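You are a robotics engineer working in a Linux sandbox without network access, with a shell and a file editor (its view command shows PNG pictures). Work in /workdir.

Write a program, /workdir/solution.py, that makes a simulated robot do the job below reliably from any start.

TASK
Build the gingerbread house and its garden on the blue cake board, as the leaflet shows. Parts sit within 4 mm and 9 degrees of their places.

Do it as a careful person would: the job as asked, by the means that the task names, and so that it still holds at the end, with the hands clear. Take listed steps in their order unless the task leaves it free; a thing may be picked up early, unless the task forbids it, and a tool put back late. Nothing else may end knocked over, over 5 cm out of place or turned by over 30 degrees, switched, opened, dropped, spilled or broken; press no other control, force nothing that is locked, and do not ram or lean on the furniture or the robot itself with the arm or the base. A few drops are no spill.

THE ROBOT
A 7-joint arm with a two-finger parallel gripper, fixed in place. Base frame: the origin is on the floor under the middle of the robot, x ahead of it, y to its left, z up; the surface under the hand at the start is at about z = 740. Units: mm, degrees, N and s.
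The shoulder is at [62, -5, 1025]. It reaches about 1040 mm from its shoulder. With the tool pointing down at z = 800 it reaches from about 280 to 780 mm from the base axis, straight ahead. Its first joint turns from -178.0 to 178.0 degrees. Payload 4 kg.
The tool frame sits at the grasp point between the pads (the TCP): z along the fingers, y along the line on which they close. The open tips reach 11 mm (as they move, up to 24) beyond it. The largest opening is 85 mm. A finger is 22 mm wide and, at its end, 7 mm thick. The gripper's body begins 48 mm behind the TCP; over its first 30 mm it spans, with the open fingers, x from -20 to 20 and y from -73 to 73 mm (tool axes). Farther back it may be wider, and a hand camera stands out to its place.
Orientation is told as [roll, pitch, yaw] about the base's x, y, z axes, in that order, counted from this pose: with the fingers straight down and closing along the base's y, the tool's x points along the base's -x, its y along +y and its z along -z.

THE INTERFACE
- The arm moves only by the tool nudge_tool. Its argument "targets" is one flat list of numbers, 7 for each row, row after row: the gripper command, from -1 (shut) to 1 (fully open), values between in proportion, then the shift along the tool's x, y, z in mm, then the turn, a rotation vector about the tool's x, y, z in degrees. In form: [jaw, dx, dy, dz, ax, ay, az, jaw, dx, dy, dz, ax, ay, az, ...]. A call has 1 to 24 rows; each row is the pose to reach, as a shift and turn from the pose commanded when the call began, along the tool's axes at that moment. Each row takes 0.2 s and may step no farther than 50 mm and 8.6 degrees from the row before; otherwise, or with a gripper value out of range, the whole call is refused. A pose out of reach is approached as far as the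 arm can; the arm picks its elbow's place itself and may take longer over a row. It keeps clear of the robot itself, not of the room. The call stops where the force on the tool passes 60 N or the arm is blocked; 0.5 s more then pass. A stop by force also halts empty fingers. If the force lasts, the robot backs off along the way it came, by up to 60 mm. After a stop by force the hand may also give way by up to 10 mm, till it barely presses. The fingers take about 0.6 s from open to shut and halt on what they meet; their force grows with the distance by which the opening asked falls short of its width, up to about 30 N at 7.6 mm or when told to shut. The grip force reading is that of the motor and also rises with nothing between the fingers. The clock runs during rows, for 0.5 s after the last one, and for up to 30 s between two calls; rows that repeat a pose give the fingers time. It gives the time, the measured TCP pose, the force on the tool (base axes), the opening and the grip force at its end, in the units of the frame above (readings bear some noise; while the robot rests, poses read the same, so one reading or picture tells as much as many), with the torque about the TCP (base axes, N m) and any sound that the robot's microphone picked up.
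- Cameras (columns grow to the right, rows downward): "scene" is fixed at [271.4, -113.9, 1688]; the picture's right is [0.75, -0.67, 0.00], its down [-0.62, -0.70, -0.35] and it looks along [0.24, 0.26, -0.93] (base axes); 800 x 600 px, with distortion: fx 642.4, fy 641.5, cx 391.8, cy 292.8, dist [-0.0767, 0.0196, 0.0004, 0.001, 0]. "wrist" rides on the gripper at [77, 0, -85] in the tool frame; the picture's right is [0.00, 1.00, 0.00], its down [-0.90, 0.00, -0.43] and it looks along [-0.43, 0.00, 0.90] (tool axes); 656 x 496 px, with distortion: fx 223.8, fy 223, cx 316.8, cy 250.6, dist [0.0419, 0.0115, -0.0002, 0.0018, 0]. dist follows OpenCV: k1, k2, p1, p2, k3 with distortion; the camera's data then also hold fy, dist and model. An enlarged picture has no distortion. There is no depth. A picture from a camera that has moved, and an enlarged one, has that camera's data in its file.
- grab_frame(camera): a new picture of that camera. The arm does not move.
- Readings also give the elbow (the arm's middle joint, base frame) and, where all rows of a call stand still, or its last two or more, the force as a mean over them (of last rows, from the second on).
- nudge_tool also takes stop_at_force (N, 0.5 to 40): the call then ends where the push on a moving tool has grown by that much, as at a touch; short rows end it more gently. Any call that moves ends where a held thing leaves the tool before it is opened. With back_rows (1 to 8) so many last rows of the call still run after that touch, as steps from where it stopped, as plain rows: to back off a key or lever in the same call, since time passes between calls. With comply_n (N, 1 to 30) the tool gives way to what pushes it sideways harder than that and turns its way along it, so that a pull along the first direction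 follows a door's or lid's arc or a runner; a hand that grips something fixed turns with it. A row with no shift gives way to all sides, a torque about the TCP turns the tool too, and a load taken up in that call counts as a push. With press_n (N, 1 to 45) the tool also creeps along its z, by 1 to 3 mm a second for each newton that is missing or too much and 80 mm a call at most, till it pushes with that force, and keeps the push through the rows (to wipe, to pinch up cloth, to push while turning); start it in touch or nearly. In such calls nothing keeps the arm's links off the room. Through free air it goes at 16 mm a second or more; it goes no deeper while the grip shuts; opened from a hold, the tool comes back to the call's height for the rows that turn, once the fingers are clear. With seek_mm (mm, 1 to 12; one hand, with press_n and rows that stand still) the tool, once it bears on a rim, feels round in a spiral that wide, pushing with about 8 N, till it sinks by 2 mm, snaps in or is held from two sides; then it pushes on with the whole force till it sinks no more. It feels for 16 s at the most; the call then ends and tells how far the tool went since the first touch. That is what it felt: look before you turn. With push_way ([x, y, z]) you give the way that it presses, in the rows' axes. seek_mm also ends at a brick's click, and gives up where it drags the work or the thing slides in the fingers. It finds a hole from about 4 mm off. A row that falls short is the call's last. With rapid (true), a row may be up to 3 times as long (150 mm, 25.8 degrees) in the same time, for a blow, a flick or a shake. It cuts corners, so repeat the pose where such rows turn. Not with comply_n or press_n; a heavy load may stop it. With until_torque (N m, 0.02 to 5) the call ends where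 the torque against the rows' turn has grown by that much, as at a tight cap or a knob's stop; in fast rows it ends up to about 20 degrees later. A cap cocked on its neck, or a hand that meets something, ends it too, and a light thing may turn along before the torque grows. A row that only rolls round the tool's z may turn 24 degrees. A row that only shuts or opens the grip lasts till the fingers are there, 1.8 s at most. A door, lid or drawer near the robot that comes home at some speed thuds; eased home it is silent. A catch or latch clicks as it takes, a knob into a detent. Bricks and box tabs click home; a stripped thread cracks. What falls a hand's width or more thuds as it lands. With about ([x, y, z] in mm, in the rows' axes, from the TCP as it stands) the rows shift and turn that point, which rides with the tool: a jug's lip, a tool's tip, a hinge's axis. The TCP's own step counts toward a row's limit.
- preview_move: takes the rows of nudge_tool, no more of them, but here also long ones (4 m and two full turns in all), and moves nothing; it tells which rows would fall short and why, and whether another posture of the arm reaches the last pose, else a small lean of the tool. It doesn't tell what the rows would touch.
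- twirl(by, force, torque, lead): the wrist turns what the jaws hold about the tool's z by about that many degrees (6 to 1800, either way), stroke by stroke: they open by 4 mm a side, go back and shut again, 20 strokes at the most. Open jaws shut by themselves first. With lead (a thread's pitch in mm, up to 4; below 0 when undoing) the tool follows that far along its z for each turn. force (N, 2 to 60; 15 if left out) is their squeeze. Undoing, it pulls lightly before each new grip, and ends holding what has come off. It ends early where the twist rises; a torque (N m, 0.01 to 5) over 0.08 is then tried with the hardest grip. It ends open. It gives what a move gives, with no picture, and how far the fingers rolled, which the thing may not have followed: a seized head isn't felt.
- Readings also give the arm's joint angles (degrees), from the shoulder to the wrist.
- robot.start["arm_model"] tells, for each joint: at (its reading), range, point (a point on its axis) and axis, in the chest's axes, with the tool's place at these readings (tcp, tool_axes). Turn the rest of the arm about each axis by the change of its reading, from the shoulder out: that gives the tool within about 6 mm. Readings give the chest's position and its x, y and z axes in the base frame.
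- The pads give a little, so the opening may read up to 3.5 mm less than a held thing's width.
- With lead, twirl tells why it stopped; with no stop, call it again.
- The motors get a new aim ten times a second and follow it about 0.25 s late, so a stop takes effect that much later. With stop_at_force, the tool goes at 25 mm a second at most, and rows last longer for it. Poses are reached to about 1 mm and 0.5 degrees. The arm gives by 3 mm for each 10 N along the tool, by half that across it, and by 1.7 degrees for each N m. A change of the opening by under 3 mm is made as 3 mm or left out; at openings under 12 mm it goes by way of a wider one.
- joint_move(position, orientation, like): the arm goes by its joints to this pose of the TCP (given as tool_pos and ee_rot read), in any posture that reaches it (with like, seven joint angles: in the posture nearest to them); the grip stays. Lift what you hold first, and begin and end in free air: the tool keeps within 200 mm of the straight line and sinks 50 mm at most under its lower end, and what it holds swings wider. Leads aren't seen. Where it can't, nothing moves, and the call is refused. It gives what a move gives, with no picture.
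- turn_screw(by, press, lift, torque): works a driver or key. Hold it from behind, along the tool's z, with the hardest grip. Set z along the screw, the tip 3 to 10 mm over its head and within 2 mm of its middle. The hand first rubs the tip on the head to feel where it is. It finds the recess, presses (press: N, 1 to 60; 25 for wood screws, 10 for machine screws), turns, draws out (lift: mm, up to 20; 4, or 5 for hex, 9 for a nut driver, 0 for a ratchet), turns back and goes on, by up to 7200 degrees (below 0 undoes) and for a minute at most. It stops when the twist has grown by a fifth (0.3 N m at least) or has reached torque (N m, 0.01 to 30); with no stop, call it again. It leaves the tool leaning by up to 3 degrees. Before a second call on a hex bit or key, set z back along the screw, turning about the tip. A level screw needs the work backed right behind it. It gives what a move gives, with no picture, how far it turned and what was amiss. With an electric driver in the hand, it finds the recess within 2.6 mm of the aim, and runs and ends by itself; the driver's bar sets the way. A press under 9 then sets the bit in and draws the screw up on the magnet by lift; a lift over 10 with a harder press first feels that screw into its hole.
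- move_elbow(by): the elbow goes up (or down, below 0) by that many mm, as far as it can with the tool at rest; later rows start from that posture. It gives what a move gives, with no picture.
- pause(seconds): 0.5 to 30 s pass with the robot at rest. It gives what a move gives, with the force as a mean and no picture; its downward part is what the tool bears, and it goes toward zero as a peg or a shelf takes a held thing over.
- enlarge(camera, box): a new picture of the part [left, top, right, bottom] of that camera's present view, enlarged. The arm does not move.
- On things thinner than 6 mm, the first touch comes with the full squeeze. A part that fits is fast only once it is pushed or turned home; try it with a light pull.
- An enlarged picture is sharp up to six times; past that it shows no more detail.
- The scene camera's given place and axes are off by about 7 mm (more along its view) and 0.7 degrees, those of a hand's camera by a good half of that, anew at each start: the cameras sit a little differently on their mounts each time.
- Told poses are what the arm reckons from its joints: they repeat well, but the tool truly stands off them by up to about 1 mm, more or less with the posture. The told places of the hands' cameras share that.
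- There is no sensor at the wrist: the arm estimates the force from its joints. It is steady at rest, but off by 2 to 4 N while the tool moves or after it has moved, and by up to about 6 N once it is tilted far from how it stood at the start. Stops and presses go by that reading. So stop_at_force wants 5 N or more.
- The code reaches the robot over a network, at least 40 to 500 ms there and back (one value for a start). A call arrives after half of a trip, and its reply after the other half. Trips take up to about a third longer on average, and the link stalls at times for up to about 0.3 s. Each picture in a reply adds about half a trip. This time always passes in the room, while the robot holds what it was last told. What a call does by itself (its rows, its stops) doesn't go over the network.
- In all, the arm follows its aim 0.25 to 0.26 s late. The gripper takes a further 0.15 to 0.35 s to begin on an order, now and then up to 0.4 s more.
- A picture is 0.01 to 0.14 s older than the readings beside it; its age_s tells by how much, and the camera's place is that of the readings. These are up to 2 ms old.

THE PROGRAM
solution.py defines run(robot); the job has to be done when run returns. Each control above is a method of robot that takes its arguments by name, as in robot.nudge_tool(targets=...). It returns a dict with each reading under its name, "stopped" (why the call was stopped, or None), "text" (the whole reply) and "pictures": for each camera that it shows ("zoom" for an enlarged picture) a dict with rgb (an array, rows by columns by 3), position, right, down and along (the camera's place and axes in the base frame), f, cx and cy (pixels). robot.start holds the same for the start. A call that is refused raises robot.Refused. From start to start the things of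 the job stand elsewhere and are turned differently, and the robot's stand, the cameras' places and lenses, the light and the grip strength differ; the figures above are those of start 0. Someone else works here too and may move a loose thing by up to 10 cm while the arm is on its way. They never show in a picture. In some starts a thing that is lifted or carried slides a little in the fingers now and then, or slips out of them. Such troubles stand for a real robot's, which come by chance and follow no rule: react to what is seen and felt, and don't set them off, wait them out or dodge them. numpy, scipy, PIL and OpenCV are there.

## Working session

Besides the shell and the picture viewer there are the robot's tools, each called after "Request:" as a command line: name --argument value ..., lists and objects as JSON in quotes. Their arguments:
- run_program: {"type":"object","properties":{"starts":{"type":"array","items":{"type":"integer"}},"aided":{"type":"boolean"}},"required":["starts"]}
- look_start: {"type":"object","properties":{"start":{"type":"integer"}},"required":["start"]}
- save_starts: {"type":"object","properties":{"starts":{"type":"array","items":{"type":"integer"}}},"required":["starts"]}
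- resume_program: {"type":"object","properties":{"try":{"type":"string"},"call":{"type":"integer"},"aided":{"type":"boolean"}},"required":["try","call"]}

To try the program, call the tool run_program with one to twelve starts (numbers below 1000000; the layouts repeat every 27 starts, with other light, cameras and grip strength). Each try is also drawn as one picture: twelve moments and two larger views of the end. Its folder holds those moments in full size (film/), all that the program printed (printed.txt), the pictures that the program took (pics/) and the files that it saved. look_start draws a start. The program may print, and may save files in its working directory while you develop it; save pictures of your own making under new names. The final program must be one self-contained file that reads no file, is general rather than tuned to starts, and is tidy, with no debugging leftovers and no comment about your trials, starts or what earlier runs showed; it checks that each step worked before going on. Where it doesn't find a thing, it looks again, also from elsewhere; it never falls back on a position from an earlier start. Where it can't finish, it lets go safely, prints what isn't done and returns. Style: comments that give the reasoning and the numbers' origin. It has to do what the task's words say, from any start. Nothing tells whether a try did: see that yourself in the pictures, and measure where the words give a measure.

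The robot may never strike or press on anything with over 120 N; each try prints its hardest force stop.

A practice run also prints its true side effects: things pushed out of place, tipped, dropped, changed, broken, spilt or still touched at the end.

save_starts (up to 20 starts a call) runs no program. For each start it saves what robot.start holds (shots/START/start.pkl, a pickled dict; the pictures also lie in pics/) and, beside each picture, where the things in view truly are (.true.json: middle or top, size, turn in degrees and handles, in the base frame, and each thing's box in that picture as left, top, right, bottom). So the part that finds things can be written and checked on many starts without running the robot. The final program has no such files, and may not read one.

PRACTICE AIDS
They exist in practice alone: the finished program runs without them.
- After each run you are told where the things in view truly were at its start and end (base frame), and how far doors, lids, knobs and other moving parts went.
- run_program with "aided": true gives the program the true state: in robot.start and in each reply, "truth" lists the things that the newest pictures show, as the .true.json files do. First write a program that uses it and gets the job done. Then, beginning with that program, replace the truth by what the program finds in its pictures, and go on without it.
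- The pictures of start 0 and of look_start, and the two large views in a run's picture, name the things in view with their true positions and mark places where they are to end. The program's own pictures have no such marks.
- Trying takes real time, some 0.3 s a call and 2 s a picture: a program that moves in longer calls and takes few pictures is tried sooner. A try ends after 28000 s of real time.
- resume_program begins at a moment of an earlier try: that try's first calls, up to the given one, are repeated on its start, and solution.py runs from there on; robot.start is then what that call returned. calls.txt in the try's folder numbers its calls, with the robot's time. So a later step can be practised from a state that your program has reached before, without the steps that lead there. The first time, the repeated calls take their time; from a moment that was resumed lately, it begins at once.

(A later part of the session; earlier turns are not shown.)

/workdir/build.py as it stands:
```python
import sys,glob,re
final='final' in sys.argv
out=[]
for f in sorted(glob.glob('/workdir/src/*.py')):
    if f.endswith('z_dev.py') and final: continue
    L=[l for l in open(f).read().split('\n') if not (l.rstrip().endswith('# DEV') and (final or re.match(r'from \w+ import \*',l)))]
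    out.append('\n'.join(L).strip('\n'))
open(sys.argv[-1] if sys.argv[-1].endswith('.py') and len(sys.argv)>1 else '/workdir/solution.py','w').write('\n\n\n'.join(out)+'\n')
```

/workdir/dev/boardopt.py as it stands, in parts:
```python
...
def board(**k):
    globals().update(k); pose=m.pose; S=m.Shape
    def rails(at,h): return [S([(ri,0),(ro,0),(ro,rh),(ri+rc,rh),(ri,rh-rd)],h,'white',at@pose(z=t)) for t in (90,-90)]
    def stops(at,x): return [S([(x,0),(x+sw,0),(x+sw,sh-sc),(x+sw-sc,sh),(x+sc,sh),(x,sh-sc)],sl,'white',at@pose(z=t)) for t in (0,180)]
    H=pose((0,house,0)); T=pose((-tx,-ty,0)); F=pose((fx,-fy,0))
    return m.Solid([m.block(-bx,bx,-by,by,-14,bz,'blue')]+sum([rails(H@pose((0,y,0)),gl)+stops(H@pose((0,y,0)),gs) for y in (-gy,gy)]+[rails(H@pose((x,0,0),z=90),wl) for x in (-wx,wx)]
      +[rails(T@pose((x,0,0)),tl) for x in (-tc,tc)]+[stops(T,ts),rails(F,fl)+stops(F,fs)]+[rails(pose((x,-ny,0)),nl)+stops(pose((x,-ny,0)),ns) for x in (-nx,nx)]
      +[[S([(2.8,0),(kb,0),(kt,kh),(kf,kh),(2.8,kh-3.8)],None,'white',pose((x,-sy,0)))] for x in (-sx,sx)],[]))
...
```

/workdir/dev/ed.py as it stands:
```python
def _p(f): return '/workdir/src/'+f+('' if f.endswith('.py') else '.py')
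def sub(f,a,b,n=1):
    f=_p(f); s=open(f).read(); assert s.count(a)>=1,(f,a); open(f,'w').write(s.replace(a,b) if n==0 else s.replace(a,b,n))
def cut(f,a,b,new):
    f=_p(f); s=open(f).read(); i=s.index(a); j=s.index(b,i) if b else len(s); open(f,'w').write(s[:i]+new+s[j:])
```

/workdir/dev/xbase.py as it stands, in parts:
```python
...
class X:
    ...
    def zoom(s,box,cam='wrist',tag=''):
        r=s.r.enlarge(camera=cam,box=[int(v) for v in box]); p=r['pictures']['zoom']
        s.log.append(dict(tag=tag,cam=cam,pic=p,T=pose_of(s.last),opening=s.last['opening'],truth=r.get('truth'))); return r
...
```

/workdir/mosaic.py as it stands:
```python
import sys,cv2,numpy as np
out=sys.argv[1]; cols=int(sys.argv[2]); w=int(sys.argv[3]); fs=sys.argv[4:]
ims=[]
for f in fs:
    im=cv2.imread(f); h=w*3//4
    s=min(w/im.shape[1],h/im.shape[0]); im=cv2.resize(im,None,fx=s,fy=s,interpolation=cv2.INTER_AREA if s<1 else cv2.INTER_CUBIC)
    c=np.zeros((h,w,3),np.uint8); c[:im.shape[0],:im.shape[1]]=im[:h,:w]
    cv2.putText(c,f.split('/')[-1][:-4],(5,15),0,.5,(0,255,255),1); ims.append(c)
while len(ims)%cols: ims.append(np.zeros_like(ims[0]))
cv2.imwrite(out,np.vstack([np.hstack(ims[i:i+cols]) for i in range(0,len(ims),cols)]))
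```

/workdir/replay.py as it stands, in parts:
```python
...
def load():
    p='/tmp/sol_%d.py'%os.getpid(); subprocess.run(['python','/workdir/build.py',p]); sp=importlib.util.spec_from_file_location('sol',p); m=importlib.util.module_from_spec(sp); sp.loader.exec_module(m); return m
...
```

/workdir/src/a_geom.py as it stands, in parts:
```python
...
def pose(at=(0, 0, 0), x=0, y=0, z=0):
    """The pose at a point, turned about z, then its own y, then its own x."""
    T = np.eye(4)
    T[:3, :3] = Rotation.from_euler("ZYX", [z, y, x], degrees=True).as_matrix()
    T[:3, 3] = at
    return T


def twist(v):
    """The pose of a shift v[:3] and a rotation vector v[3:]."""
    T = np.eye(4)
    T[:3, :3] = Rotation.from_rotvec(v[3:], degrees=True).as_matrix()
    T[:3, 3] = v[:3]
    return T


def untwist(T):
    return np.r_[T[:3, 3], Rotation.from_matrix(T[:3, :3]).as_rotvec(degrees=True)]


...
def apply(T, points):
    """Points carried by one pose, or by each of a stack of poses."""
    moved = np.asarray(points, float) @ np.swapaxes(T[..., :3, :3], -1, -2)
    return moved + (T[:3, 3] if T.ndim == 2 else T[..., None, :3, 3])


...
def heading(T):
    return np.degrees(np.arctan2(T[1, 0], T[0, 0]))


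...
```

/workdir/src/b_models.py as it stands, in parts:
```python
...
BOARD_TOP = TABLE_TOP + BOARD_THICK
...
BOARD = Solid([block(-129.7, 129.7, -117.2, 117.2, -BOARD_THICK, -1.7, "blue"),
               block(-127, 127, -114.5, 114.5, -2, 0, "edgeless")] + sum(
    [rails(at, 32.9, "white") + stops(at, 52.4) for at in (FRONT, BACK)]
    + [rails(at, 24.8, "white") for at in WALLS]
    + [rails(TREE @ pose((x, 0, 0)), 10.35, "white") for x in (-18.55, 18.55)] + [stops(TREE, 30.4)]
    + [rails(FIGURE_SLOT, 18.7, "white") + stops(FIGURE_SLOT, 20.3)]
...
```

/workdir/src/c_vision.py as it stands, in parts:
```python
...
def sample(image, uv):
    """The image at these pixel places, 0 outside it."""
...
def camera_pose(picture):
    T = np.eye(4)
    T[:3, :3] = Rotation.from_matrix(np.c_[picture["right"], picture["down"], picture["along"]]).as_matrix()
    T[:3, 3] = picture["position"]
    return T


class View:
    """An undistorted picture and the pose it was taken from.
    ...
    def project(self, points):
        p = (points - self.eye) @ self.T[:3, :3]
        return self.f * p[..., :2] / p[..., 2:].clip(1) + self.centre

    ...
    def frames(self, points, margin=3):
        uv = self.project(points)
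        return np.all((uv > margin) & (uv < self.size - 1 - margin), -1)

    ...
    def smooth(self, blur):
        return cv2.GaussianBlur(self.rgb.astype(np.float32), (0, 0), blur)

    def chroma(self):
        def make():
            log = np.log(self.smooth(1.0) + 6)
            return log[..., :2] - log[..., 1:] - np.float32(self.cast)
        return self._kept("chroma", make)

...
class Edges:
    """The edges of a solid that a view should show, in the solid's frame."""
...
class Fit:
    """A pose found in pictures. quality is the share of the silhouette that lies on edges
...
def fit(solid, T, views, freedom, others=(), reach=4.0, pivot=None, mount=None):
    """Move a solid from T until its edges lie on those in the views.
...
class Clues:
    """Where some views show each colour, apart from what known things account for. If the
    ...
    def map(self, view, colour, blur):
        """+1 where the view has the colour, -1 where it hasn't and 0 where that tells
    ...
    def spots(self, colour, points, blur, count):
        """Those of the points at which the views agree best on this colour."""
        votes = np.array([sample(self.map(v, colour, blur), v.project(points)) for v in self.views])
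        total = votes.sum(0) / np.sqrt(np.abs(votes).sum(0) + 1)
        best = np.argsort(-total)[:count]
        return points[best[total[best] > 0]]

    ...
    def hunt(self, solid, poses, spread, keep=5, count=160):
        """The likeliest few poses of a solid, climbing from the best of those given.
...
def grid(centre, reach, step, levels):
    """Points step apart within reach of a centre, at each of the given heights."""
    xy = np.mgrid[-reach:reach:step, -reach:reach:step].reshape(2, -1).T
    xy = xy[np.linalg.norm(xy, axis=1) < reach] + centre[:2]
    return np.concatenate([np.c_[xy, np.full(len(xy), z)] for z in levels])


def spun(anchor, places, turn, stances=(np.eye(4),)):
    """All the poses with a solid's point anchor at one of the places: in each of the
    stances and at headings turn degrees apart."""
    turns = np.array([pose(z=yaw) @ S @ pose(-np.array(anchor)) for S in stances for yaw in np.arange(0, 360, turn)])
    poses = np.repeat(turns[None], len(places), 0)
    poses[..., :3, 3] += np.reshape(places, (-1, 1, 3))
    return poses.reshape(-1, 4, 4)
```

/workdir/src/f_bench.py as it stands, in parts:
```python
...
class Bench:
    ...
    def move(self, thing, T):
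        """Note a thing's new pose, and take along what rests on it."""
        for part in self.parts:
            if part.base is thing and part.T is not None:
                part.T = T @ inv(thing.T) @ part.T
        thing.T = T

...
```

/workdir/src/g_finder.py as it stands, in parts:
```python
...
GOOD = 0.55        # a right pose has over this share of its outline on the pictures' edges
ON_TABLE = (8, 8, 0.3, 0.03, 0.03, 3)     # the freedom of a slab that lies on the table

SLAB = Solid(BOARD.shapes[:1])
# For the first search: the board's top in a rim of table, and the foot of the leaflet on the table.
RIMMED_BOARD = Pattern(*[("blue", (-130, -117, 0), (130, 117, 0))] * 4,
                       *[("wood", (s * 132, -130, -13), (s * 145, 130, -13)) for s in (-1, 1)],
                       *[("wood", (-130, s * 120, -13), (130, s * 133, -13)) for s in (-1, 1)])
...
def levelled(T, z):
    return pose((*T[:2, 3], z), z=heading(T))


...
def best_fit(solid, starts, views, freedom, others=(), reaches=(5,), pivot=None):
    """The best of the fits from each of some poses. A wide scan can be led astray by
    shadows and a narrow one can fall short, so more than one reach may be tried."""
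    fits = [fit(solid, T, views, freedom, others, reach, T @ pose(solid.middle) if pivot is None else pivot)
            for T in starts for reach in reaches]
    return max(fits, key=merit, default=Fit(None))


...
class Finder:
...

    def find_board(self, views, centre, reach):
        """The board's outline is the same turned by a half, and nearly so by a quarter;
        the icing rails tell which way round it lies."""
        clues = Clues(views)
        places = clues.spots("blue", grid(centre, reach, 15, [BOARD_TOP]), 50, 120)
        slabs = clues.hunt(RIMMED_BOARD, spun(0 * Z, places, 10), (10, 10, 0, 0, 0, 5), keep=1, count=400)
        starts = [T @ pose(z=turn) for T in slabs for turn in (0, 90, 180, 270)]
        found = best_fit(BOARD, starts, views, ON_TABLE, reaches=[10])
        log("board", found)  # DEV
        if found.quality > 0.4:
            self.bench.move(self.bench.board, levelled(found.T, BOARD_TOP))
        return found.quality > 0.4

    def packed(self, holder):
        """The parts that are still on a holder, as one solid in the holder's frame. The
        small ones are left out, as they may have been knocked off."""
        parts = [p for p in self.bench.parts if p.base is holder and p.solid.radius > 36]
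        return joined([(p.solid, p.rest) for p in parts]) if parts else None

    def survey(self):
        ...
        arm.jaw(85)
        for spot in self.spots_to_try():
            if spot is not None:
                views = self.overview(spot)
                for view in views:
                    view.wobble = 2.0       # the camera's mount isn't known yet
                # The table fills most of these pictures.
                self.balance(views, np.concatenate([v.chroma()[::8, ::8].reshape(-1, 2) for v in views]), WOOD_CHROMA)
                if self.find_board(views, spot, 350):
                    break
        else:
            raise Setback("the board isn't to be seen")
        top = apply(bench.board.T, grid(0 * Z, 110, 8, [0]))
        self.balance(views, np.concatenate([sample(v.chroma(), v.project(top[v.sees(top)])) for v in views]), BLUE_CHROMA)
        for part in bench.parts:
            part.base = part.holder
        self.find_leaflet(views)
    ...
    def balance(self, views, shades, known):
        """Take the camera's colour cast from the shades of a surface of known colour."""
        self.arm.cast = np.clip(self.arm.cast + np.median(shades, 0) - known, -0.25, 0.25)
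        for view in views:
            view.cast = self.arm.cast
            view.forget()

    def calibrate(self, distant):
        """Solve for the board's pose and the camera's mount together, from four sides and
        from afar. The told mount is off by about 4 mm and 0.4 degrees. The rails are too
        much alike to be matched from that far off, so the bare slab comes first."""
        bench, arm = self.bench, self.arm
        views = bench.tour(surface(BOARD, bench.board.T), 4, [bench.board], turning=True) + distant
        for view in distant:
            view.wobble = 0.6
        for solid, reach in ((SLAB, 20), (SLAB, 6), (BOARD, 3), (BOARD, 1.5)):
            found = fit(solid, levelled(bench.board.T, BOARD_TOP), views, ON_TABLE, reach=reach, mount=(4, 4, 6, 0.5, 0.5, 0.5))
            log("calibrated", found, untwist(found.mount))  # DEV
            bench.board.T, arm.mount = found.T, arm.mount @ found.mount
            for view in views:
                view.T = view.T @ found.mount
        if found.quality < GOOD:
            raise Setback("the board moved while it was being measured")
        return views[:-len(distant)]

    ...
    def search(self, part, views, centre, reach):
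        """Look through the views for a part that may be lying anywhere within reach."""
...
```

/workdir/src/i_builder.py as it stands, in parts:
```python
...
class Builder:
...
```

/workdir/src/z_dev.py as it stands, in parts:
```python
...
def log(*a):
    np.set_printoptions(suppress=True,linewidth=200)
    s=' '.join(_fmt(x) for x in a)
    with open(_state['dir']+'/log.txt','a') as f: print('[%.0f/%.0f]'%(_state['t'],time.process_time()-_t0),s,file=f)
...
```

```bash
cd /workdir && cat dev/ds.py | head -40; cat replay.py; sed -n 85,148p src/b_models.py
```

```text
import sys; sys.path.insert(0,'/workdir')
from replay import *
m=load(); m._state['dir']='/tmp'; np.set_printoptions(suppress=True,linewidth=200,precision=2)
class Fake:
    Refused=Exception
    def __init__(s,n=0): s.start=pickle.load(open(f'/workdir/shots/{n}/start.pkl','rb'))
B=m.Builder(Fake()); b=B.bench; by={t.name:t for t in b.things}
def items(kind,test=lambda r:True,files=None):
    for f in files or sorted(glob.glob('/workdir/data/*.pkl')):
        out,pics=pickle.load(open(f,'rb'))
        for r in out:
            if r['kind']==kind and test(r):
                r['run']=os.path.basename(f)[:-4]; r['pics']=pics; yield r
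def setup(r):
    for n,T in r['things'].items(): by[n].T=T
    b.held=by.get(r['held']); b.in_hand=r['in_hand']; b.gripped=r['gripped']; m._state['truth']=r['truth']
    b.arm.mount=m.inv(b.arm.told_camera)@r['camera']
    if r['grip']:
        g=m.Grip(r['grip'][0],r['grip'][2],m.Contact((),r['grip'][3]),0,r['grip'][1][:3,3],11); b.grip=g
    views=[]
    for v in r['views']:
        rgb,f,c=r['pics'][v['n']]
        sc=[(m.fingers(v['opening']),v['screens'][0])]+([(by[v['held']].solid,v['screens'][1])] if v['held'] else [])
        w=m.View(dict(rgb=rgb,f=f,cx=c[0],cy=c[1]),v['T'],v['cast'],sc,v['wobble']); w.n=v['n']; views.append(w)
    return views
def true_of(part,T):
    c=[t for t in m._truth() if m._is(part,t)]
    return min(c,key=lambda t:np.linalg.norm(m.apply(T,part.solid.middle)-t['centre'])) if c else None
import sys,pickle,os,glob,subprocess,importlib.util,traceback,json,numpy as np
def load():
    p='/tmp/sol_%d.py'%os.getpid(); subprocess.run(['python','/workdir/build.py',p]); sp=importlib.util.spec_from_file_location('sol',p); m=importlib.util.module_from_spec(sp); sp.loader.exec_module(m); return m
class End(BaseException): pass
class Replay:
    replay=True
    class Refused(Exception): pass
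    def __init__(s,d,limit=10**9):
        s.f=open(d+'/tape.txt'); s.n=0; s.limit=limit
        s.pics=sorted(glob.glob(d+'/pics/*.png'),key=lambda p:int(os.path.basename(p).split('_')[0]))
        s.start=s.fill(json.loads(s.f.readline()))
    def fill(s,r):
        import cv2
        for cam,p in (r.get('pictures') or {}).items():
            f=next((f for f in s.pics if f.endswith('_'+cam+'.png')),None)
            if f is None: raise End('pictures ended')
            s.pics.remove(f)
            for k in ('position','right','down','along','dist'):
                if k in p: p[k]=np.array(p[k])
            p['rgb']=np.ascontiguousarray(cv2.imread(f)[...,::-1])
        return r
    def __getattr__(s,name):
        def call(**kw):
            l=s.f.readline()
            if not l: raise End('tape ended')
            n,r=json.loads(l)
            s.n+=1
            if s.n>s.limit: raise End('limit')
            if n!=name: raise End('diverged at call %d: %s vs %s'%(s.n,name,n))
            if isinstance(r,str): raise s.Refused(r)
            s.m._state['truth']=r.get('truth') or s.m._state.get('truth')
            return s.fill(r)
        return call
def truth(start):
    th=[]
    for c in ('scene','wrist'):
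        for t in json.load(open(f'/workdir/shots/{start%27}/pics/000_{c}.true.json'))['things']:
            if not any(u['name']==t['name'] and u['centre']==t['centre'] for u in th): th.append(t)
    return th
def replay(d,show=True,limit=10**9,m=None):
    m=m or load(); o=d+'/re'; os.makedirs(o,exist_ok=True)
    for f in glob.glob(o+'/*'): os.remove(f)
    m._state.update(dir=o,show=show,n=0)
    Replay.m=m
    try: m.run(Replay(d,limit))
    except End as e: print(e)
    return m
if __name__=='__main__': replay(sys.argv[1].rstrip('/'),limit=int(sys.argv[2]) if len(sys.argv)>2 else 10**9)


# Places on the board: its frame is at the middle of its top, y from the garden to the house.
HOUSE = pose((0, 52, 0))
FRONT, BACK = (HOUSE @ pose((0, y, 0)) for y in (-39, 39))
WALLS = [HOUSE @ pose((x, 0, 0), z=90) for x in (-44, 44)]
TREE = pose((-88, -32, 0))
FIGURE_SLOT = pose((82, -30, 0))
FENCE_SLOTS = [pose((x, -98, 0)) for x in (-72, 72)]
SOCKETS = [pose((x, -58, 0)) for x in (-24, 24)]

BOARD_THICK = 14.0
BOARD_TOP = TABLE_TOP + BOARD_THICK
# The slab's rim is rounded, so that its upper edge shows 1.7 mm under the top.
BOARD = Solid([block(-129.7, 129.7, -117.2, 117.2, -BOARD_THICK, -1.7, "blue"),
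               block(-127, 127, -114.5, 114.5, -2, 0, "edgeless")] + sum(
    [rails(at, 32.9, "white") + stops(at, 52.4) for at in (FRONT, BACK)]
    + [rails(at, 24.8, "white") for at in WALLS]
    + [rails(TREE @ pose((x, 0, 0)), 10.35, "white") for x in (-18.55, 18.55)] + [stops(TREE, 30.4)]
    + [rails(FIGURE_SLOT, 18.7, "white") + stops(FIGURE_SLOT, 20.3)]
    + [rails(at, 31.9, "white") + stops(at, 33.4) for at in FENCE_SLOTS]
    + [socket(at, "white") for at in SOCKETS], []))

# The two holders: frames at the middle of their tops, x along their length.
HOLDER_THICK = 10.0
HOLDER_SLAB = block(-162.5, 162.5, -67.5, 67.5, -HOLDER_THICK, 0, "wood")
SLOTS = [pose((45 * k, 0, 0), z=90) for k in range(-3, 4)]
FENCE_RESTS = [pose((x, 0, 0), z=90) for x in (-140, -98)]
ROOF_RESTS = [pose((x, 0, 0)) for x in (-35, 57)]
STICK_RESTS = [pose((135, y, 0)) for y in (-46, 46)]
SLOTTED = Solid([HOLDER_SLAB] + sum([rails(at, 32, "wood") for at in SLOTS], []))
FLAT = Solid([HOLDER_SLAB] + sum([rails(at, 30, "wood") for at in FENCE_RESTS]
                                 + [socket(at, "wood") for at in STICK_RESTS], []))

# The leaflet is an A3 card that leans back by 27 degrees; its frame is at the middle
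# of its lower edge, y away from the reader.
CARD = Shape([(-210, 0), (210, 0), (210, 297), (-210, 297)], 0.5, "white", pose(x=-27))
LEAFLET = Solid([CARD])
LEAFLET_ROOM = Solid([Shape([(-3, 0), (195, 0), (140, 272), (130, 272)], 218, None, pose(z=90))])

GABLE = [(50, 0), (50, 48.4), (59.2, 55.0), (66.5, 64.3), (62.8, 66.7), (57.3, 61.2), (0, 106)]
TIERS = [(29, 0), (29, 11.5), (19.6, 28.2), (24.3, 28.2), (14.7, 47.4), (18.8, 47.4)]
PITCH = 38.0       # of the gables' slopes
STICK = 57.0       # from the middle of a lollipop's head to the end of its stick

WINDOW = plate(GABLE)
DOOR = plate(arc((0, 34.2), 13.1, 90, 0, 6) + [(13.1, 0)] + GABLE)
SIDE = plate([(34.5, 0), (34.5, 62)])
FORKED = plate(TIERS + [(9.8, 66), (6.1, 66), (4.15, 62.4), (4.15, 34), (0, 34)], "green")
POINTED = plate([(0, 35.7), (4.15, 35.7), (4.15, 3.6), (6.1, 0)] + TIERS + [(0.3, 86)], "green")
FIGURE = plate([(0, 19), (5.4, 0), (18.9, 0), (18.9, 11), (11, 29), (11, 36)] + arc((20.3, 40.7), 4.7, -90, 90, 6)
               + [(5, 47.5)] + arc((0, 56.8), 11, -50, 90, 8))
FENCE = plate([(32, 0), (32, 26.4), (24, 33.2), (16, 26.4), (8, 33.2), (0, 26.4)])
ROOF = Solid([block(-34.6, 34.6, -54, 54, 0, THICK, "ginger"),
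              Shape([(0, 7), (8.9, 7), (8.7, 19), (7.4, 22.5), (4.5, 25.3), (0, 25.3)], None, "red")])
CHIMNEY = Solid([Shape(mirrored([(0, 12.3), (15.9, 0), (15.9, 33.3)]), 10.9, "ginger"),
                 block(-16.2, 16.2, -11.2, 11.2, 33.3, 36.5, "white")])


def lollipop(colour):
    """Its frame is at the middle of the head, with the stick along -z."""
    band = Shape([(0, -2.6), (11, -2.6), (11, 2.6), (0, 2.6)], None, colour)
    stick = Shape([(0, -STICK), (2, -STICK), (2, -9), (0, -9)], None, "white")
    return Solid([Ball(10.1, colour), band, stick])
```

```bash
cd /workdir && cat > dev/colours.py <<'E'
import sys; sys.path.insert(0,'/workdir')
from replay import *
import cv2
m=load(); np.set_printoptions(suppress=True,linewidth=220,precision=2)
def first(d,k=3):
    out=[]; pics=sorted(glob.glob(d+'/pics/*zoom.png'),key=lambda p:int(os.path.basename(p).split('_')[0])); tr=None
    for i,l in enumerate(open(d+'/tape.txt')):
        if i==0: tr=json.loads(l).get('truth'); continue
        n,r=json.loads(l)
        if n=='enlarge':
            p=r['pictures']['zoom']; p['rgb']=np.ascontiguousarray(cv2.imread(pics[len(out)])[...,::-1]); out.append(m.View(p,m.camera_pose(p)))
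            if len(out)==k: break
    return out,(tr.get('things') if isinstance(tr,dict) else tr)
if __name__=='__main__':
  runs={}
  for d in sorted(glob.glob('runs/0[23]*')):
    if os.path.exists(d+'/tape.txt'): runs[int(d.split('start')[1])]=d
  for st in sorted(runs):
    try: vs,tr=first(runs[st])
    except Exception as e: continue
    if not tr: continue
    by={t['name']:t for t in tr}
    def med(pts,sel=None):
        c=np.concatenate([np.c_[m.sample(v.chroma(),v.project(pts[v.frames(pts)])),m.sample(v.smooth(1.0),v.project(pts[v.frames(pts)]))[:,1]] for v in vs])
        if sel: c=c[sel(c)]
        return np.median(c,0)
    B=m.pose(by['blue cake board']['centre']); r=m.pose(by['gingerbread roof piece']['centre'])
    blue=med(m.apply(B,m.grid(0*m.Z,100,2,[0]))); white=med(m.apply(B,m.grid(0*m.Z,100,1,[6])),lambda c:c[:,0]>np.percentile(c[:,0],96))
    ginger=med(m.apply(r,m.grid(0*m.Z,28,1,[-5])),lambda c:c[:,1]>np.percentile(c[:,1],50))
    allc=np.concatenate([v.chroma()[::8,::8].reshape(-1,2) for v in vs]); wood=np.median(allc,0)
    print('%2d L%2d'%(st,st%27),'blue',blue,'white',white,'ginger',ginger,'all',wood,'| cast blue',blue[:2]-m.BLUE_CHROMA,'cast wood',wood-m.WOOD_CHROMA,'w-b',(white-blue)[:2])
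E
python dev/colours.py
```

```text
 0 L 0 blue [ -0.09  -0.03 125.42] white [  0.1    0.12 137.77] ginger [ 0.57  0.63 69.23] all [0.26 0.37] | cast blue [0.11 0.1 ] cast wood [0.14 0.13] w-b [0.19 0.14]
 2 L 2 blue [ -0.2   -0.12 139.38] white [ -0.01   0.03 157.3 ] ginger [ 0.46  0.53 75.35] all [0.14 0.27] | cast blue [-0.    0.01] cast wood [0.02 0.03] w-b [0.19 0.15]
 3 L 3 blue [ -0.15  -0.1  153.48] white [  0.03   0.04 173.6 ] ginger [ 0.51  0.56 83.92] all [0.17 0.27] | cast blue [0.05 0.03] cast wood [0.05 0.03] w-b [0.18 0.14]
 5 L 5 blue [ -0.18  -0.11 175.24] white [  0.02   0.03 193.56] ginger [ 0.49  0.51 99.83] all [0.18 0.27] | cast blue [0.02 0.01] cast wood [0.06 0.03] w-b [0.2  0.14]
 6 L 6 blue [ -0.21  -0.1  123.38] white [ -0.     0.05 146.86] ginger [ 0.48  0.57 68.64] all [0.15 0.29] | cast blue [-0.01  0.02] cast wood [0.03 0.05] w-b [0.21 0.15]
 7 L 7 blue [ -0.15  -0.09 133.94] white [  0.03   0.05 155.48] ginger [ 0.51  0.58 71.17] all [0.18 0.3 ] | cast blue [0.05 0.04] cast wood [0.06 0.06] w-b [0.18 0.14]
11 L11 blue [ -0.15  -0.09 120.02] white [  0.05   0.06 132.24] ginger [ 0.53  0.57 65.87] all [0.19 0.27] | cast blue [0.05 0.04] cast wood [0.07 0.03] w-b [0.2  0.15]
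22 L22 blue [ -0.19  -0.11 141.48] white [  0.     0.04 158.56] ginger [ 0.47  0.54 80.83] all [0.15 0.26] | cast blue [0.01 0.02] cast wood [0.03 0.02] w-b [0.19 0.15]
27 L 0 blue [ -0.18  -0.1  138.52] white [  0.01   0.05 158.26] ginger [ 0.48  0.54 79.85] all [0.16 0.28] | cast blue [0.02 0.02] cast wood [0.04 0.04] w-b [0.2  0.15]
28 L 1 blue [ -0.12  -0.09 163.78] white [  0.06   0.05 175.76] ginger [ 0.53  0.54 87.3 ] all [0.22 0.29] | cast blue [0.08 0.03] cast wood [0.1  0.05] w-b [0.17 0.14]
29 L 2 blue [ -0.11  -0.07 154.97] white [  0.07   0.07 161.07] ginger [ 0.55  0.58 82.79] all [0.23 0.31] | cast blue [0.09 0.05] cast wood [0.11 0.07] w-b [0.18 0.14]
30 L 3 blue [ -0.17  -0.1  124.09] white [  0.02   0.04 146.49] ginger [ 0.51  0.58 66.46] all [0.17 0.28] | cast blue [0.03 0.02] cast wood [0.05 0.04] w-b [0.19 0.15]
31 L 4 blue [ -0.18  -0.12 148.33] white [  0.02   0.03 175.26] ginger [ 0.48  0.5  83.28] all [0.18 0.27] | cast blue [0.02 0.01] cast wood [0.06 0.03] w-b [0.19 0.15]
32 L 5 blue [ -0.14  -0.08 117.  ] white [  0.07   0.07 135.78] ginger [ 0.56  0.61 65.49] all [0.23 0.31] | cast blue [0.06 0.04] cast wood [0.11 0.07] w-b [0.21 0.15]
33 L 6 blue [ -0.16  -0.1  137.8 ] white [  0.04   0.05 160.36] ginger [ 0.52  0.54 75.77] all [0.19 0.28] | cast blue [0.04 0.02] cast wood [0.07 0.04] w-b [0.2  0.15]
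34 L 7 blue [ -0.14  -0.08 137.74] white [  0.05   0.06 156.75] ginger [ 0.53  0.59 75.05] all [0.2 0.3] | cast blue [0.06 0.04] cast wood [0.08 0.06] w-b [0.19 0.14]
35 L 8 blue [ -0.16  -0.11 129.86] white [  0.03   0.04 150.46] ginger [ 0.51  0.53 68.13] all [0.19 0.26] | cast blue [0.04 0.01] cast wood [0.07 0.02] w-b [0.19 0.15]
36 L 9 blue [ -0.14  -0.12 123.82] white [  0.06   0.03 140.12] ginger [ 0.53  0.51 67.87] all [0.2  0.23] | cast blue [0.06 0.01] cast wood [ 0.08 -0.01] w-b [0.2  0.15]
37 L10 blue [ -0.14  -0.11 138.45] white [  0.04   0.03 162.66] ginger [ 0.51  0.51 76.48] all [0.2  0.26] | cast blue [0.06 0.01] cast wood [0.08 0.02] w-b [0.18 0.14]
38 L11 blue [ -0.19  -0.11 134.59] white [  0.01   0.04 154.54] ginger [ 0.47  0.52 74.83] all [0.15 0.25] | cast blue [0.01 0.02] cast wood [0.03 0.01] w-b [0.2  0.15]
39 L12 blue [ -0.14  -0.1  163.81] white [  0.02   0.03 185.95] ginger [ 0.49  0.51 87.48] all [0.16 0.23] | cast blue [0.06 0.02] cast wood [ 0.04 -0.01] w-b [0.16 0.14]
40 L13 blue [ -0.19  -0.11 146.25] white [ -0.01   0.03 171.68] ginger [ 0.46  0.54 76.21] all [0.12 0.25] | cast blue [0.01 0.01] cast wood [0.   0.01] w-b [0.18 0.14]
41 L14 blue [ -0.16  -0.09 157.78] white [  0.02   0.05 181.11] ginger [ 0.48  0.52 87.35] all [0.17 0.29] | cast blue [0.04 0.04] cast wood [0.05 0.05] w-b [0.18 0.14]
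42 L15 blue [ -0.08  -0.05 126.65] white [  0.11   0.09 141.5 ] ginger [ 0.58  0.59 71.87] all [0.27 0.33] | cast blue [0.12 0.07] cast wood [0.15 0.09] w-b [0.18 0.15]
43 L16 blue [ -0.15  -0.1  140.09] white [  0.04   0.05 162.17] ginger [ 0.51  0.55 82.28] all [0.19 0.28] | cast blue [0.05 0.03] cast wood [0.07 0.04] w-b [0.19 0.15]
44 L17 blue [ -0.13  -0.08 140.99] white [  0.04   0.06 157.99] ginger [ 0.52  0.56 78.64] all [0.19 0.29] | cast blue [0.07 0.05] cast wood [0.07 0.05] w-b [0.17 0.14]
45 L18 blue [ -0.12  -0.1  136.14] white [  0.06   0.04 147.44] ginger [ 0.54  0.54 69.97] all [0.22 0.29] | cast blue [0.08 0.03] cast wood [0.1  0.05] w-b [0.18 0.14]
46 L19 blue [ -0.12  -0.07 130.25] white [  0.06   0.07 153.55] ginger [ 0.54  0.59 66.99] all [0.21 0.31] | cast blue [0.08 0.05] cast wood [0.09 0.07] w-b [0.18 0.14]
47 L20 blue [ -0.19  -0.12 135.82] white [  0.01   0.03 153.81] ginger [ 0.47  0.5  72.69] all [0.16 0.26] | cast blue [0.01 0.  ] cast wood [0.04 0.02] w-b [0.2  0.15]
49 L22 blue [ -0.11  -0.07 127.01] white [  0.08   0.08 139.89] ginger [ 0.56  0.59 69.43] all [0.24 0.31] | cast blue [0.09 0.05] cast wood [0.12 0.07] w-b [0.19 0.15]
50 L23 blue [ -0.16  -0.11 134.97] white [  0.02   0.03 156.23] ginger [ 0.49  0.51 74.09] all [0.17 0.26] | cast blue [0.04 0.01] cast wood [0.05 0.02] w-b [0.18 0.14]
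51 L24 blue [ -0.12  -0.07 130.32] white [  0.08   0.08 144.76] ginger [ 0.57  0.61 70.34] all [0.22 0.29] | cast blue [0.08 0.06] cast wood [0.1  0.05] w-b [0.2  0.15]
```

```bash
cd /workdir && cat > /tmp/ov.py <<'E'
import sys; sys.path.insert(0,'/workdir/dev'); sys.path.insert(0,'/workdir')
from colours import *
for d in ['runs/032_start33','runs/030_start6','runs/032_start43','runs/032_start50']:
    vs,tr=first(d); t={t['name']:t for t in tr}['blue cake board']; print(t)
    T=m.pose(t['centre'],z=t['yaw']); v=vs[1]; im=np.ascontiguousarray(v.rgb[...,::-1]).copy()
    e=m.Edges(m.BOARD,T,v,[])
    for uv in v.project(m.apply(T,e.p[e.rim])): cv2.circle(im,tuple(int(x) for x in np.round(uv*8)),5,(0,255,0),-1,cv2.LINE_AA,3)
    c=v.project(T[:3,3]).astype(int); cv2.imwrite('/tmp/o_%s.jpg'%d[9:],im[max(c[1]-240,0):c[1]+240,max(c[0]-300,0):c[0]+300])
E
python /tmp/ov.py; python mosaic.py /tmp/m.jpg 2 800 /tmp/o_start{33,6,43,50}.jpg
```

```text
{'name': 'blue cake board', 'centre': [578.0, 207.0, 754.0], 'size': [260.0, 235.0, 28.0], 'yaw': -88.0, 'tilt': 0, 'foot_top_z': [740.0, 768.0]}
{'name': 'blue cake board', 'centre': [578.0, 207.0, 754.0], 'size': [260.0, 235.0, 28.0], 'yaw': -88.0, 'tilt': 0, 'foot_top_z': [740.0, 768.0]}
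{'name': 'blue cake board', 'centre': [537.0, 121.0, 754.0], 'size': [260.0, 235.0, 28.0], 'yaw': -88.0, 'tilt': 0, 'foot_top_z': [740.0, 768.0]}
{'name': 'blue cake board', 'centre': [489.0, 215.0, 754.0], 'size': [260.0, 235.0, 28.0], 'yaw': -92.0, 'tilt': 0, 'foot_top_z': [740.0, 768.0]}
```

View /tmp/m.jpg

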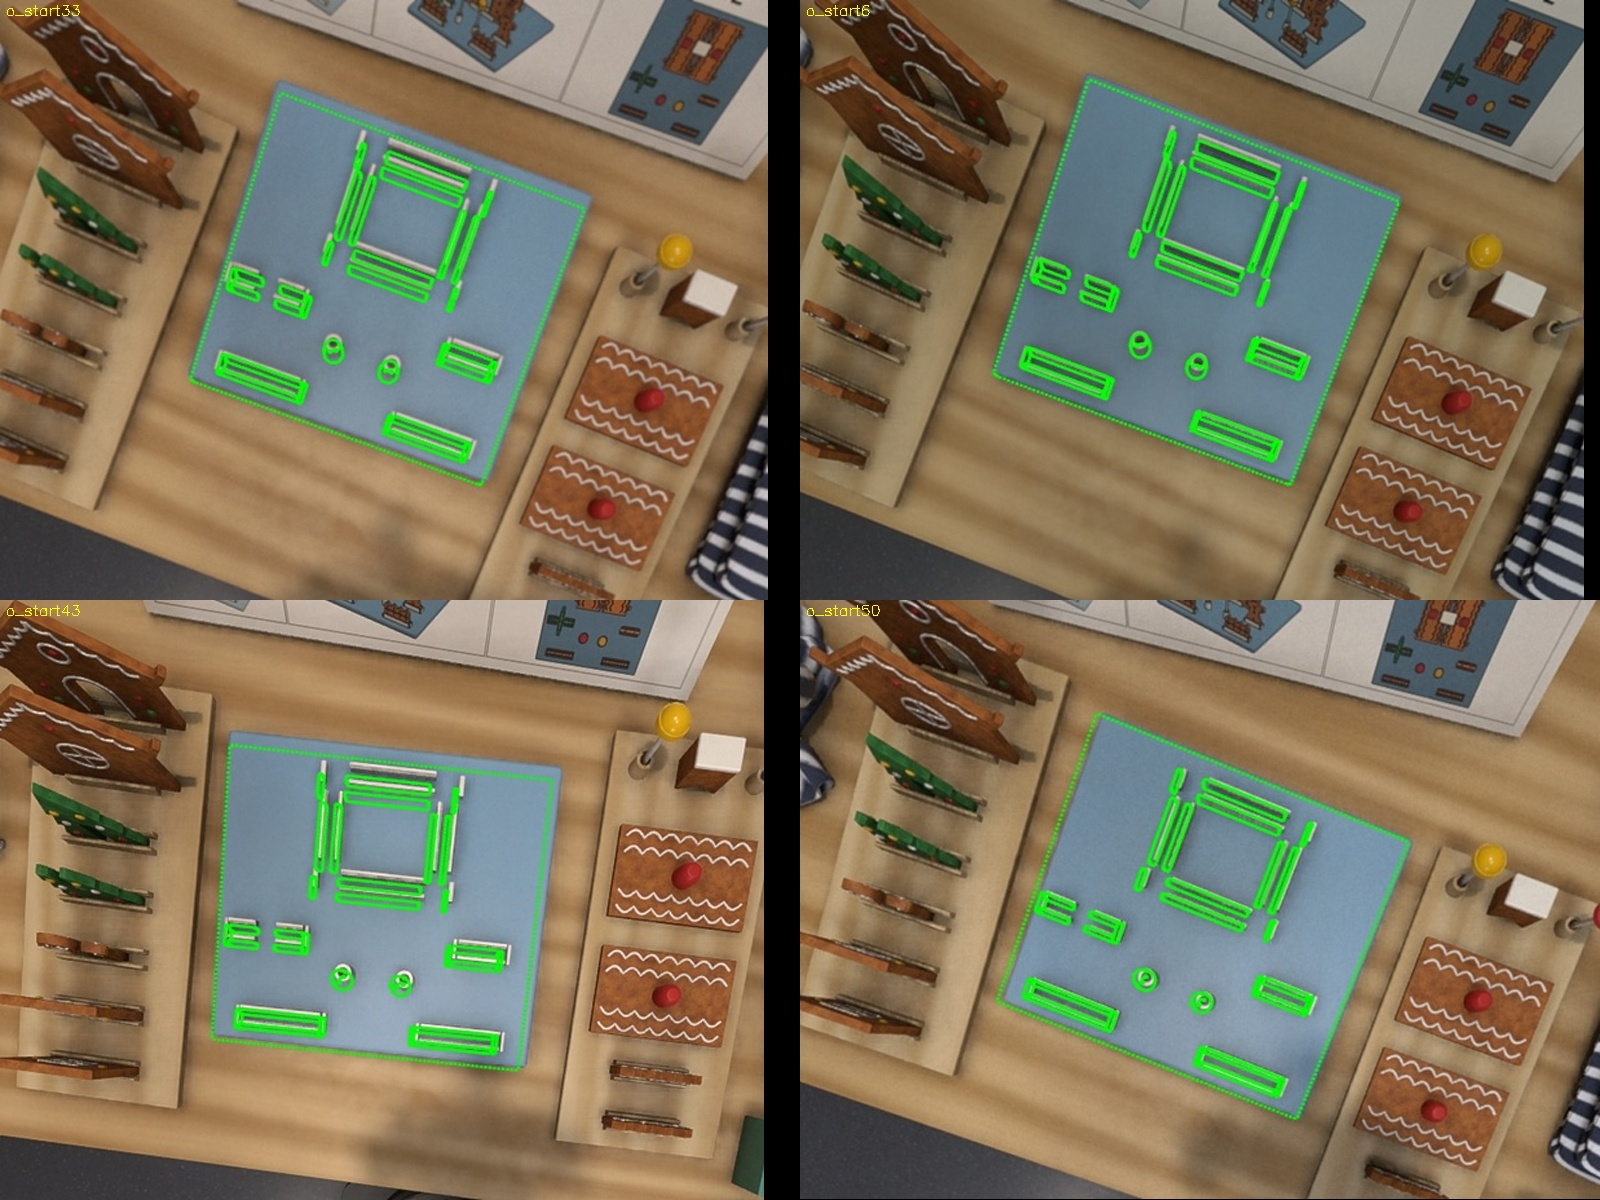

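```bash
cd /workdir && python - <<'E'
import glob,re,numpy as np
np.set_printoptions(suppress=True,precision=2,linewidth=200)
M={}
for f in sorted(glob.glob('runs/0[23]*/log.txt')):
    L=[l for l in open(f) if 'calibrated' in l][:4]
    if len(L)==4: M[int(f.split('start')[1].split('/')[0])]=(sum(np.array(l[l.rindex('[')+1:l.rindex(']')].split(),float) for l in L),re.search(r'q([\d.]+)',L[-1]).group(1), re.search(r'board q([\d.]+)',open(f).read()).group(1))
for k in sorted(M): print(k,*M[k],end=' | ' if k%2 else '\n')
a=np.array([v[0] for v in M.values()]); print('\n',a.mean(0),a.std(0))
E
python - <<'E'
import sys; sys.path.insert(0,'/workdir/dev')
from ed import *
cut('g_finder.py','    def find_board(self','    def packed(','''    def find_board(self, views, centre, reach, mount=None):
        """Find the board by its outline first, as the rails are too much alike to be matched
        from far off; then they tell which way round it lies. mount is as for fit()."""
        clues = Clues(views)
        places = clues.spots("blue", grid(centre, reach, 15, [BOARD_TOP]), 50, 120)
        slabs = clues.hunt(RIMMED_BOARD, spun(0 * Z, places, 10), (10, 10, 0, 0, 0, 5), keep=1, count=400)
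        fits = [fit(SLAB, T @ pose(z=turn), views, ON_TABLE, reach=20, mount=mount) for T in slabs for turn in (0, 90)]
        slab = max(fits, key=merit, default=Fit(None))
        log("slab", slab)  # DEV
        if slab.quality < GOOD:
            return False
        self.remount(slab.mount, views)
        found = best_fit(BOARD, [slab.T, slab.T @ pose(z=180)], views, ON_TABLE, reaches=[4])
        log("board", found, untwist(slab.mount))  # DEV
        self.bench.move(self.bench.board, levelled(found.T, BOARD_TOP))
        return True

    def remount(self, correction, views):
        self.arm.mount = self.arm.mount @ correction
        for view in views:
            view.T = view.T @ correction

''')
sub('g_finder.py','''                if self.find_board(views, spot, 350):''','''                if self.find_board(views, spot, 350, ON_MOUNT):''')
sub('g_finder.py','''reach=reach, mount=(4, 4, 6, 0.5, 0.5, 0.5))''','''reach=reach, mount=ON_MOUNT)''')
sub('g_finder.py','''            bench.board.T, arm.mount = found.T, arm.mount @ found.mount
            for view in views:
                view.T = view.T @ found.mount
''','''            bench.board.T = found.T
            self.remount(found.mount, views)
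''')
sub('g_finder.py','''        from afar. The told mount is off by about 4 mm and 0.4 degrees. The rails are too
        much alike to be matched from that far off, so the bare slab comes first."""
        bench, arm = self.bench, self.arm
''','''        from afar. Here too the bare slab comes first."""
        bench = self.bench
''')
sub('g_finder.py','''lies on the table

SLAB''','''lies on the table
ON_MOUNT = (4, 4, 6, 0.5, 0.5, 0.5)       # the hand camera's told pose is off by about 4 mm and 0.4 degrees

SLAB''')
E
cat > dev/findb.py <<'E'
import sys; sys.path.insert(0,'/workdir/dev'); sys.path.insert(0,'/workdir')
from colours import *
m._state['dir']='/tmp'
class Fake:
    Refused=Exception
    def __init__(s,n=0): s.start=pickle.load(open(f'/workdir/shots/{n}/start.pkl','rb'))
runs={}
for d in sorted(glob.glob('runs/0[23]*')):
    if os.path.exists(d+'/tape.txt'): runs[int(d.split('start')[1])]=d
rng=np.random.default_rng(int(sys.argv[1])); gain=float(sys.argv[2])
for st in (sorted(runs) if len(sys.argv)<4 else map(int,sys.argv[3:])):
    vs,tr=first(runs[st])
    if not tr: continue
    t={t['name']:t for t in tr}['blue cake board']; B=m.Builder(Fake()); f=B.finder
    e=rng.normal(size=6)*[2.3,2.3,4.5,.25,.25,.25]*gain
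    for v in vs: v.T=v.T@m.twist(e); v.wobble=2.0
    f.balance(vs,np.concatenate([v.chroma()[::8,::8].reshape(-1,2) for v in vs]),m.WOOD_CHROMA)
    open('/tmp/log.txt','w'); ok=f.find_board(vs,np.array(t['centre'])+[40,-50,0],350,m.ON_MOUNT); L=open('/tmp/log.txt').read().split('\n')
    print(st,ok,[l.split()[2] for l in L if l],'err',ok and np.r_[B.bench.board.T[:2,3]-t['centre'][:2],(m.heading(B.bench.board.T)-t['yaw']+180)%360-180].round(1),'added',e.round(1),'mount',m.untwist(m.twist(e)@B.arm.mount).round(1),flush=True)
E
cd /workdir; python dev/findb.py 0 0 33 43 6 50
```

```text
0 [-2.03  5.28 -9.52 -0.35 -0.01  0.32] 0.87 0.90
2 [ 5.69  3.19 -4.41  0.31 -0.06  0.05] 0.84 0.88
3 [ 1.61 -3.94  3.74  0.13  0.16 -0.26] 0.86 0.89 | 5 [ 0.64 -0.29 -5.23 -0.1  -0.08  0.12] 0.88 0.88 | 6 [ 0.45 -1.84  7.74 -0.1   0.09  0.1 ] 0.89 0.90
7 [-1.39  1.03 -1.26 -0.01 -0.34  0.07] 0.90 0.92 | 11 [ 0.53  2.61 -4.18  0.1   0.45 -0.38] 0.85 0.83 | 16 [-2.53 -0.88 -1.9   0.29  0.16 -0.16] 0.87 0.90
19 [ 4.62 -2.16 -2.2   0.27  0.19  0.04] 0.86 0.91 | 22 [ 2.28  0.46 -1.9  -0.05  0.   -0.12] 0.86 0.89
27 [-1.67  1.89 -4.07  0.19 -0.18 -0.18] 0.90 0.92 | 28 [-0.98 -0.77 -6.46  0.11 -0.16  0.03] 0.89 0.91
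29 [-1.49 -0.15 -6.96  0.25 -0.04 -0.43] 0.89 0.90 | 30 [-1.96 -1.53  4.76 -0.15  0.29 -0.46] 0.89 0.91
31 [-1.33 -2.18  2.36 -0.27  0.11  0.01] 0.86 0.88 | 32 [-1.37  3.64 -5.11 -0.1  -0.17 -0.04] 0.91 0.84
34 [ 4.07 -0.24  7.27  0.05  0.68  0.17] 0.90 0.90
35 [ 2.52  4.42 -4.07 -0.15 -0.38 -0.1 ] 0.85 0.90 | 36 [-1.18  2.58 -2.28  0.4   0.05  0.2 ] 0.88 0.93
37 [-3.8   1.87  4.69 -0.18 -0.03 -0.06] 0.86 0.93 | 38 [ 3.89  0.16 -2.56 -0.16 -0.27 -0.04] 0.87 0.85
39 [-1.79  3.36 -7.83  0.08 -0.25 -0.1 ] 0.88 0.90 | 40 [ 1.52  1.99  5.99 -0.14  0.02  0.08] 0.87 0.49
41 [ 6.13 -0.39 -3.62  0.01 -0.17  0.12] 0.86 0.90 | 42 [-1.04 -0.36 -6.17 -0.12 -0.07  0.03] 0.88 0.93
44 [ 1.35  4.56 -4.87 -0.18 -0.38 -0.14] 0.85 0.90
45 [ 4.29  3.65 -2.62 -0.35 -0.28 -0.33] 0.86 0.90 | 46 [ 0.74  0.36 -2.2   0.2  -0.01  0.11] 0.87 0.90
47 [-3.23  8.85 -7.25  0.15  0.13 -0.29] 0.87 0.85 | 49 [-1.13  1.04  2.96 -0.05 -0.04  0.  ] 0.86 0.91 | 50 [-2.89 -0.73  0.44 -0.31 -0.22  0.16] 0.88 0.91
51 [ 1.42  1.34  0.32 -0.29  0.34  0.12] 0.88 0.89 | 
 [ 0.37  1.15 -1.76 -0.02 -0.01 -0.04] [2.65 2.59 4.52 0.2  0.24 0.19]
33 True ['q0.96/0.82', 'q0.87/0.74'] err [1.3 6.3 0.6] added [ 0. -0.  0.  0. -0.  0.] mount [-2.9 -3.9 12.7  0.  -0.4 -0.2]
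43 True ['q0.98/0.89', 'q0.91/0.85'] err [ 3.3 -7.  -0.6] added [ 0.  0. -0. -0. -0.  0.] mount [ 2.9 -4.7 11.6 -0.5 -0.2  0.5]
6 True ['q1.00/1.00', 'q0.90/0.79'] err [1.1 1.4 0.2] added [-0. -0. -0. -0. -0. -0.] mount [ 0.1 -1.9  6.7  0.1 -0.1 -0. ]
50 True ['q1.00/1.00', 'q0.91/0.86'] err [ 2.5 -0.6 -0.4] added [ 0.  0. -0.  0. -0.  0.] mount [-0.7 -1.5 -0.2 -0.  -0.3  0.2]
```

```bash
cd /workdir && (python dev/findb.py 1 1.5 > /tmp/a.txt 2>&1 &) ; python dev/findb.py 2 1.5 > /tmp/b.txt 2>&1; sleep 5; cat /tmp/a.txt /tmp/b.txt | awk '{print}' | python -c "
import sys,re
n=0
for l in sys.stdin:
    q=[float(x) for x in re.findall(r'q([\d.]+)/',l)]; n+=1
    e=re.search(r'err \[(.*?)\]',l)
    if 'True' not in l or min(q)<0.8 or abs(float(e.group(1).split()[2]))>2: print(l,end='')
print(n)"
```

```text
64
```

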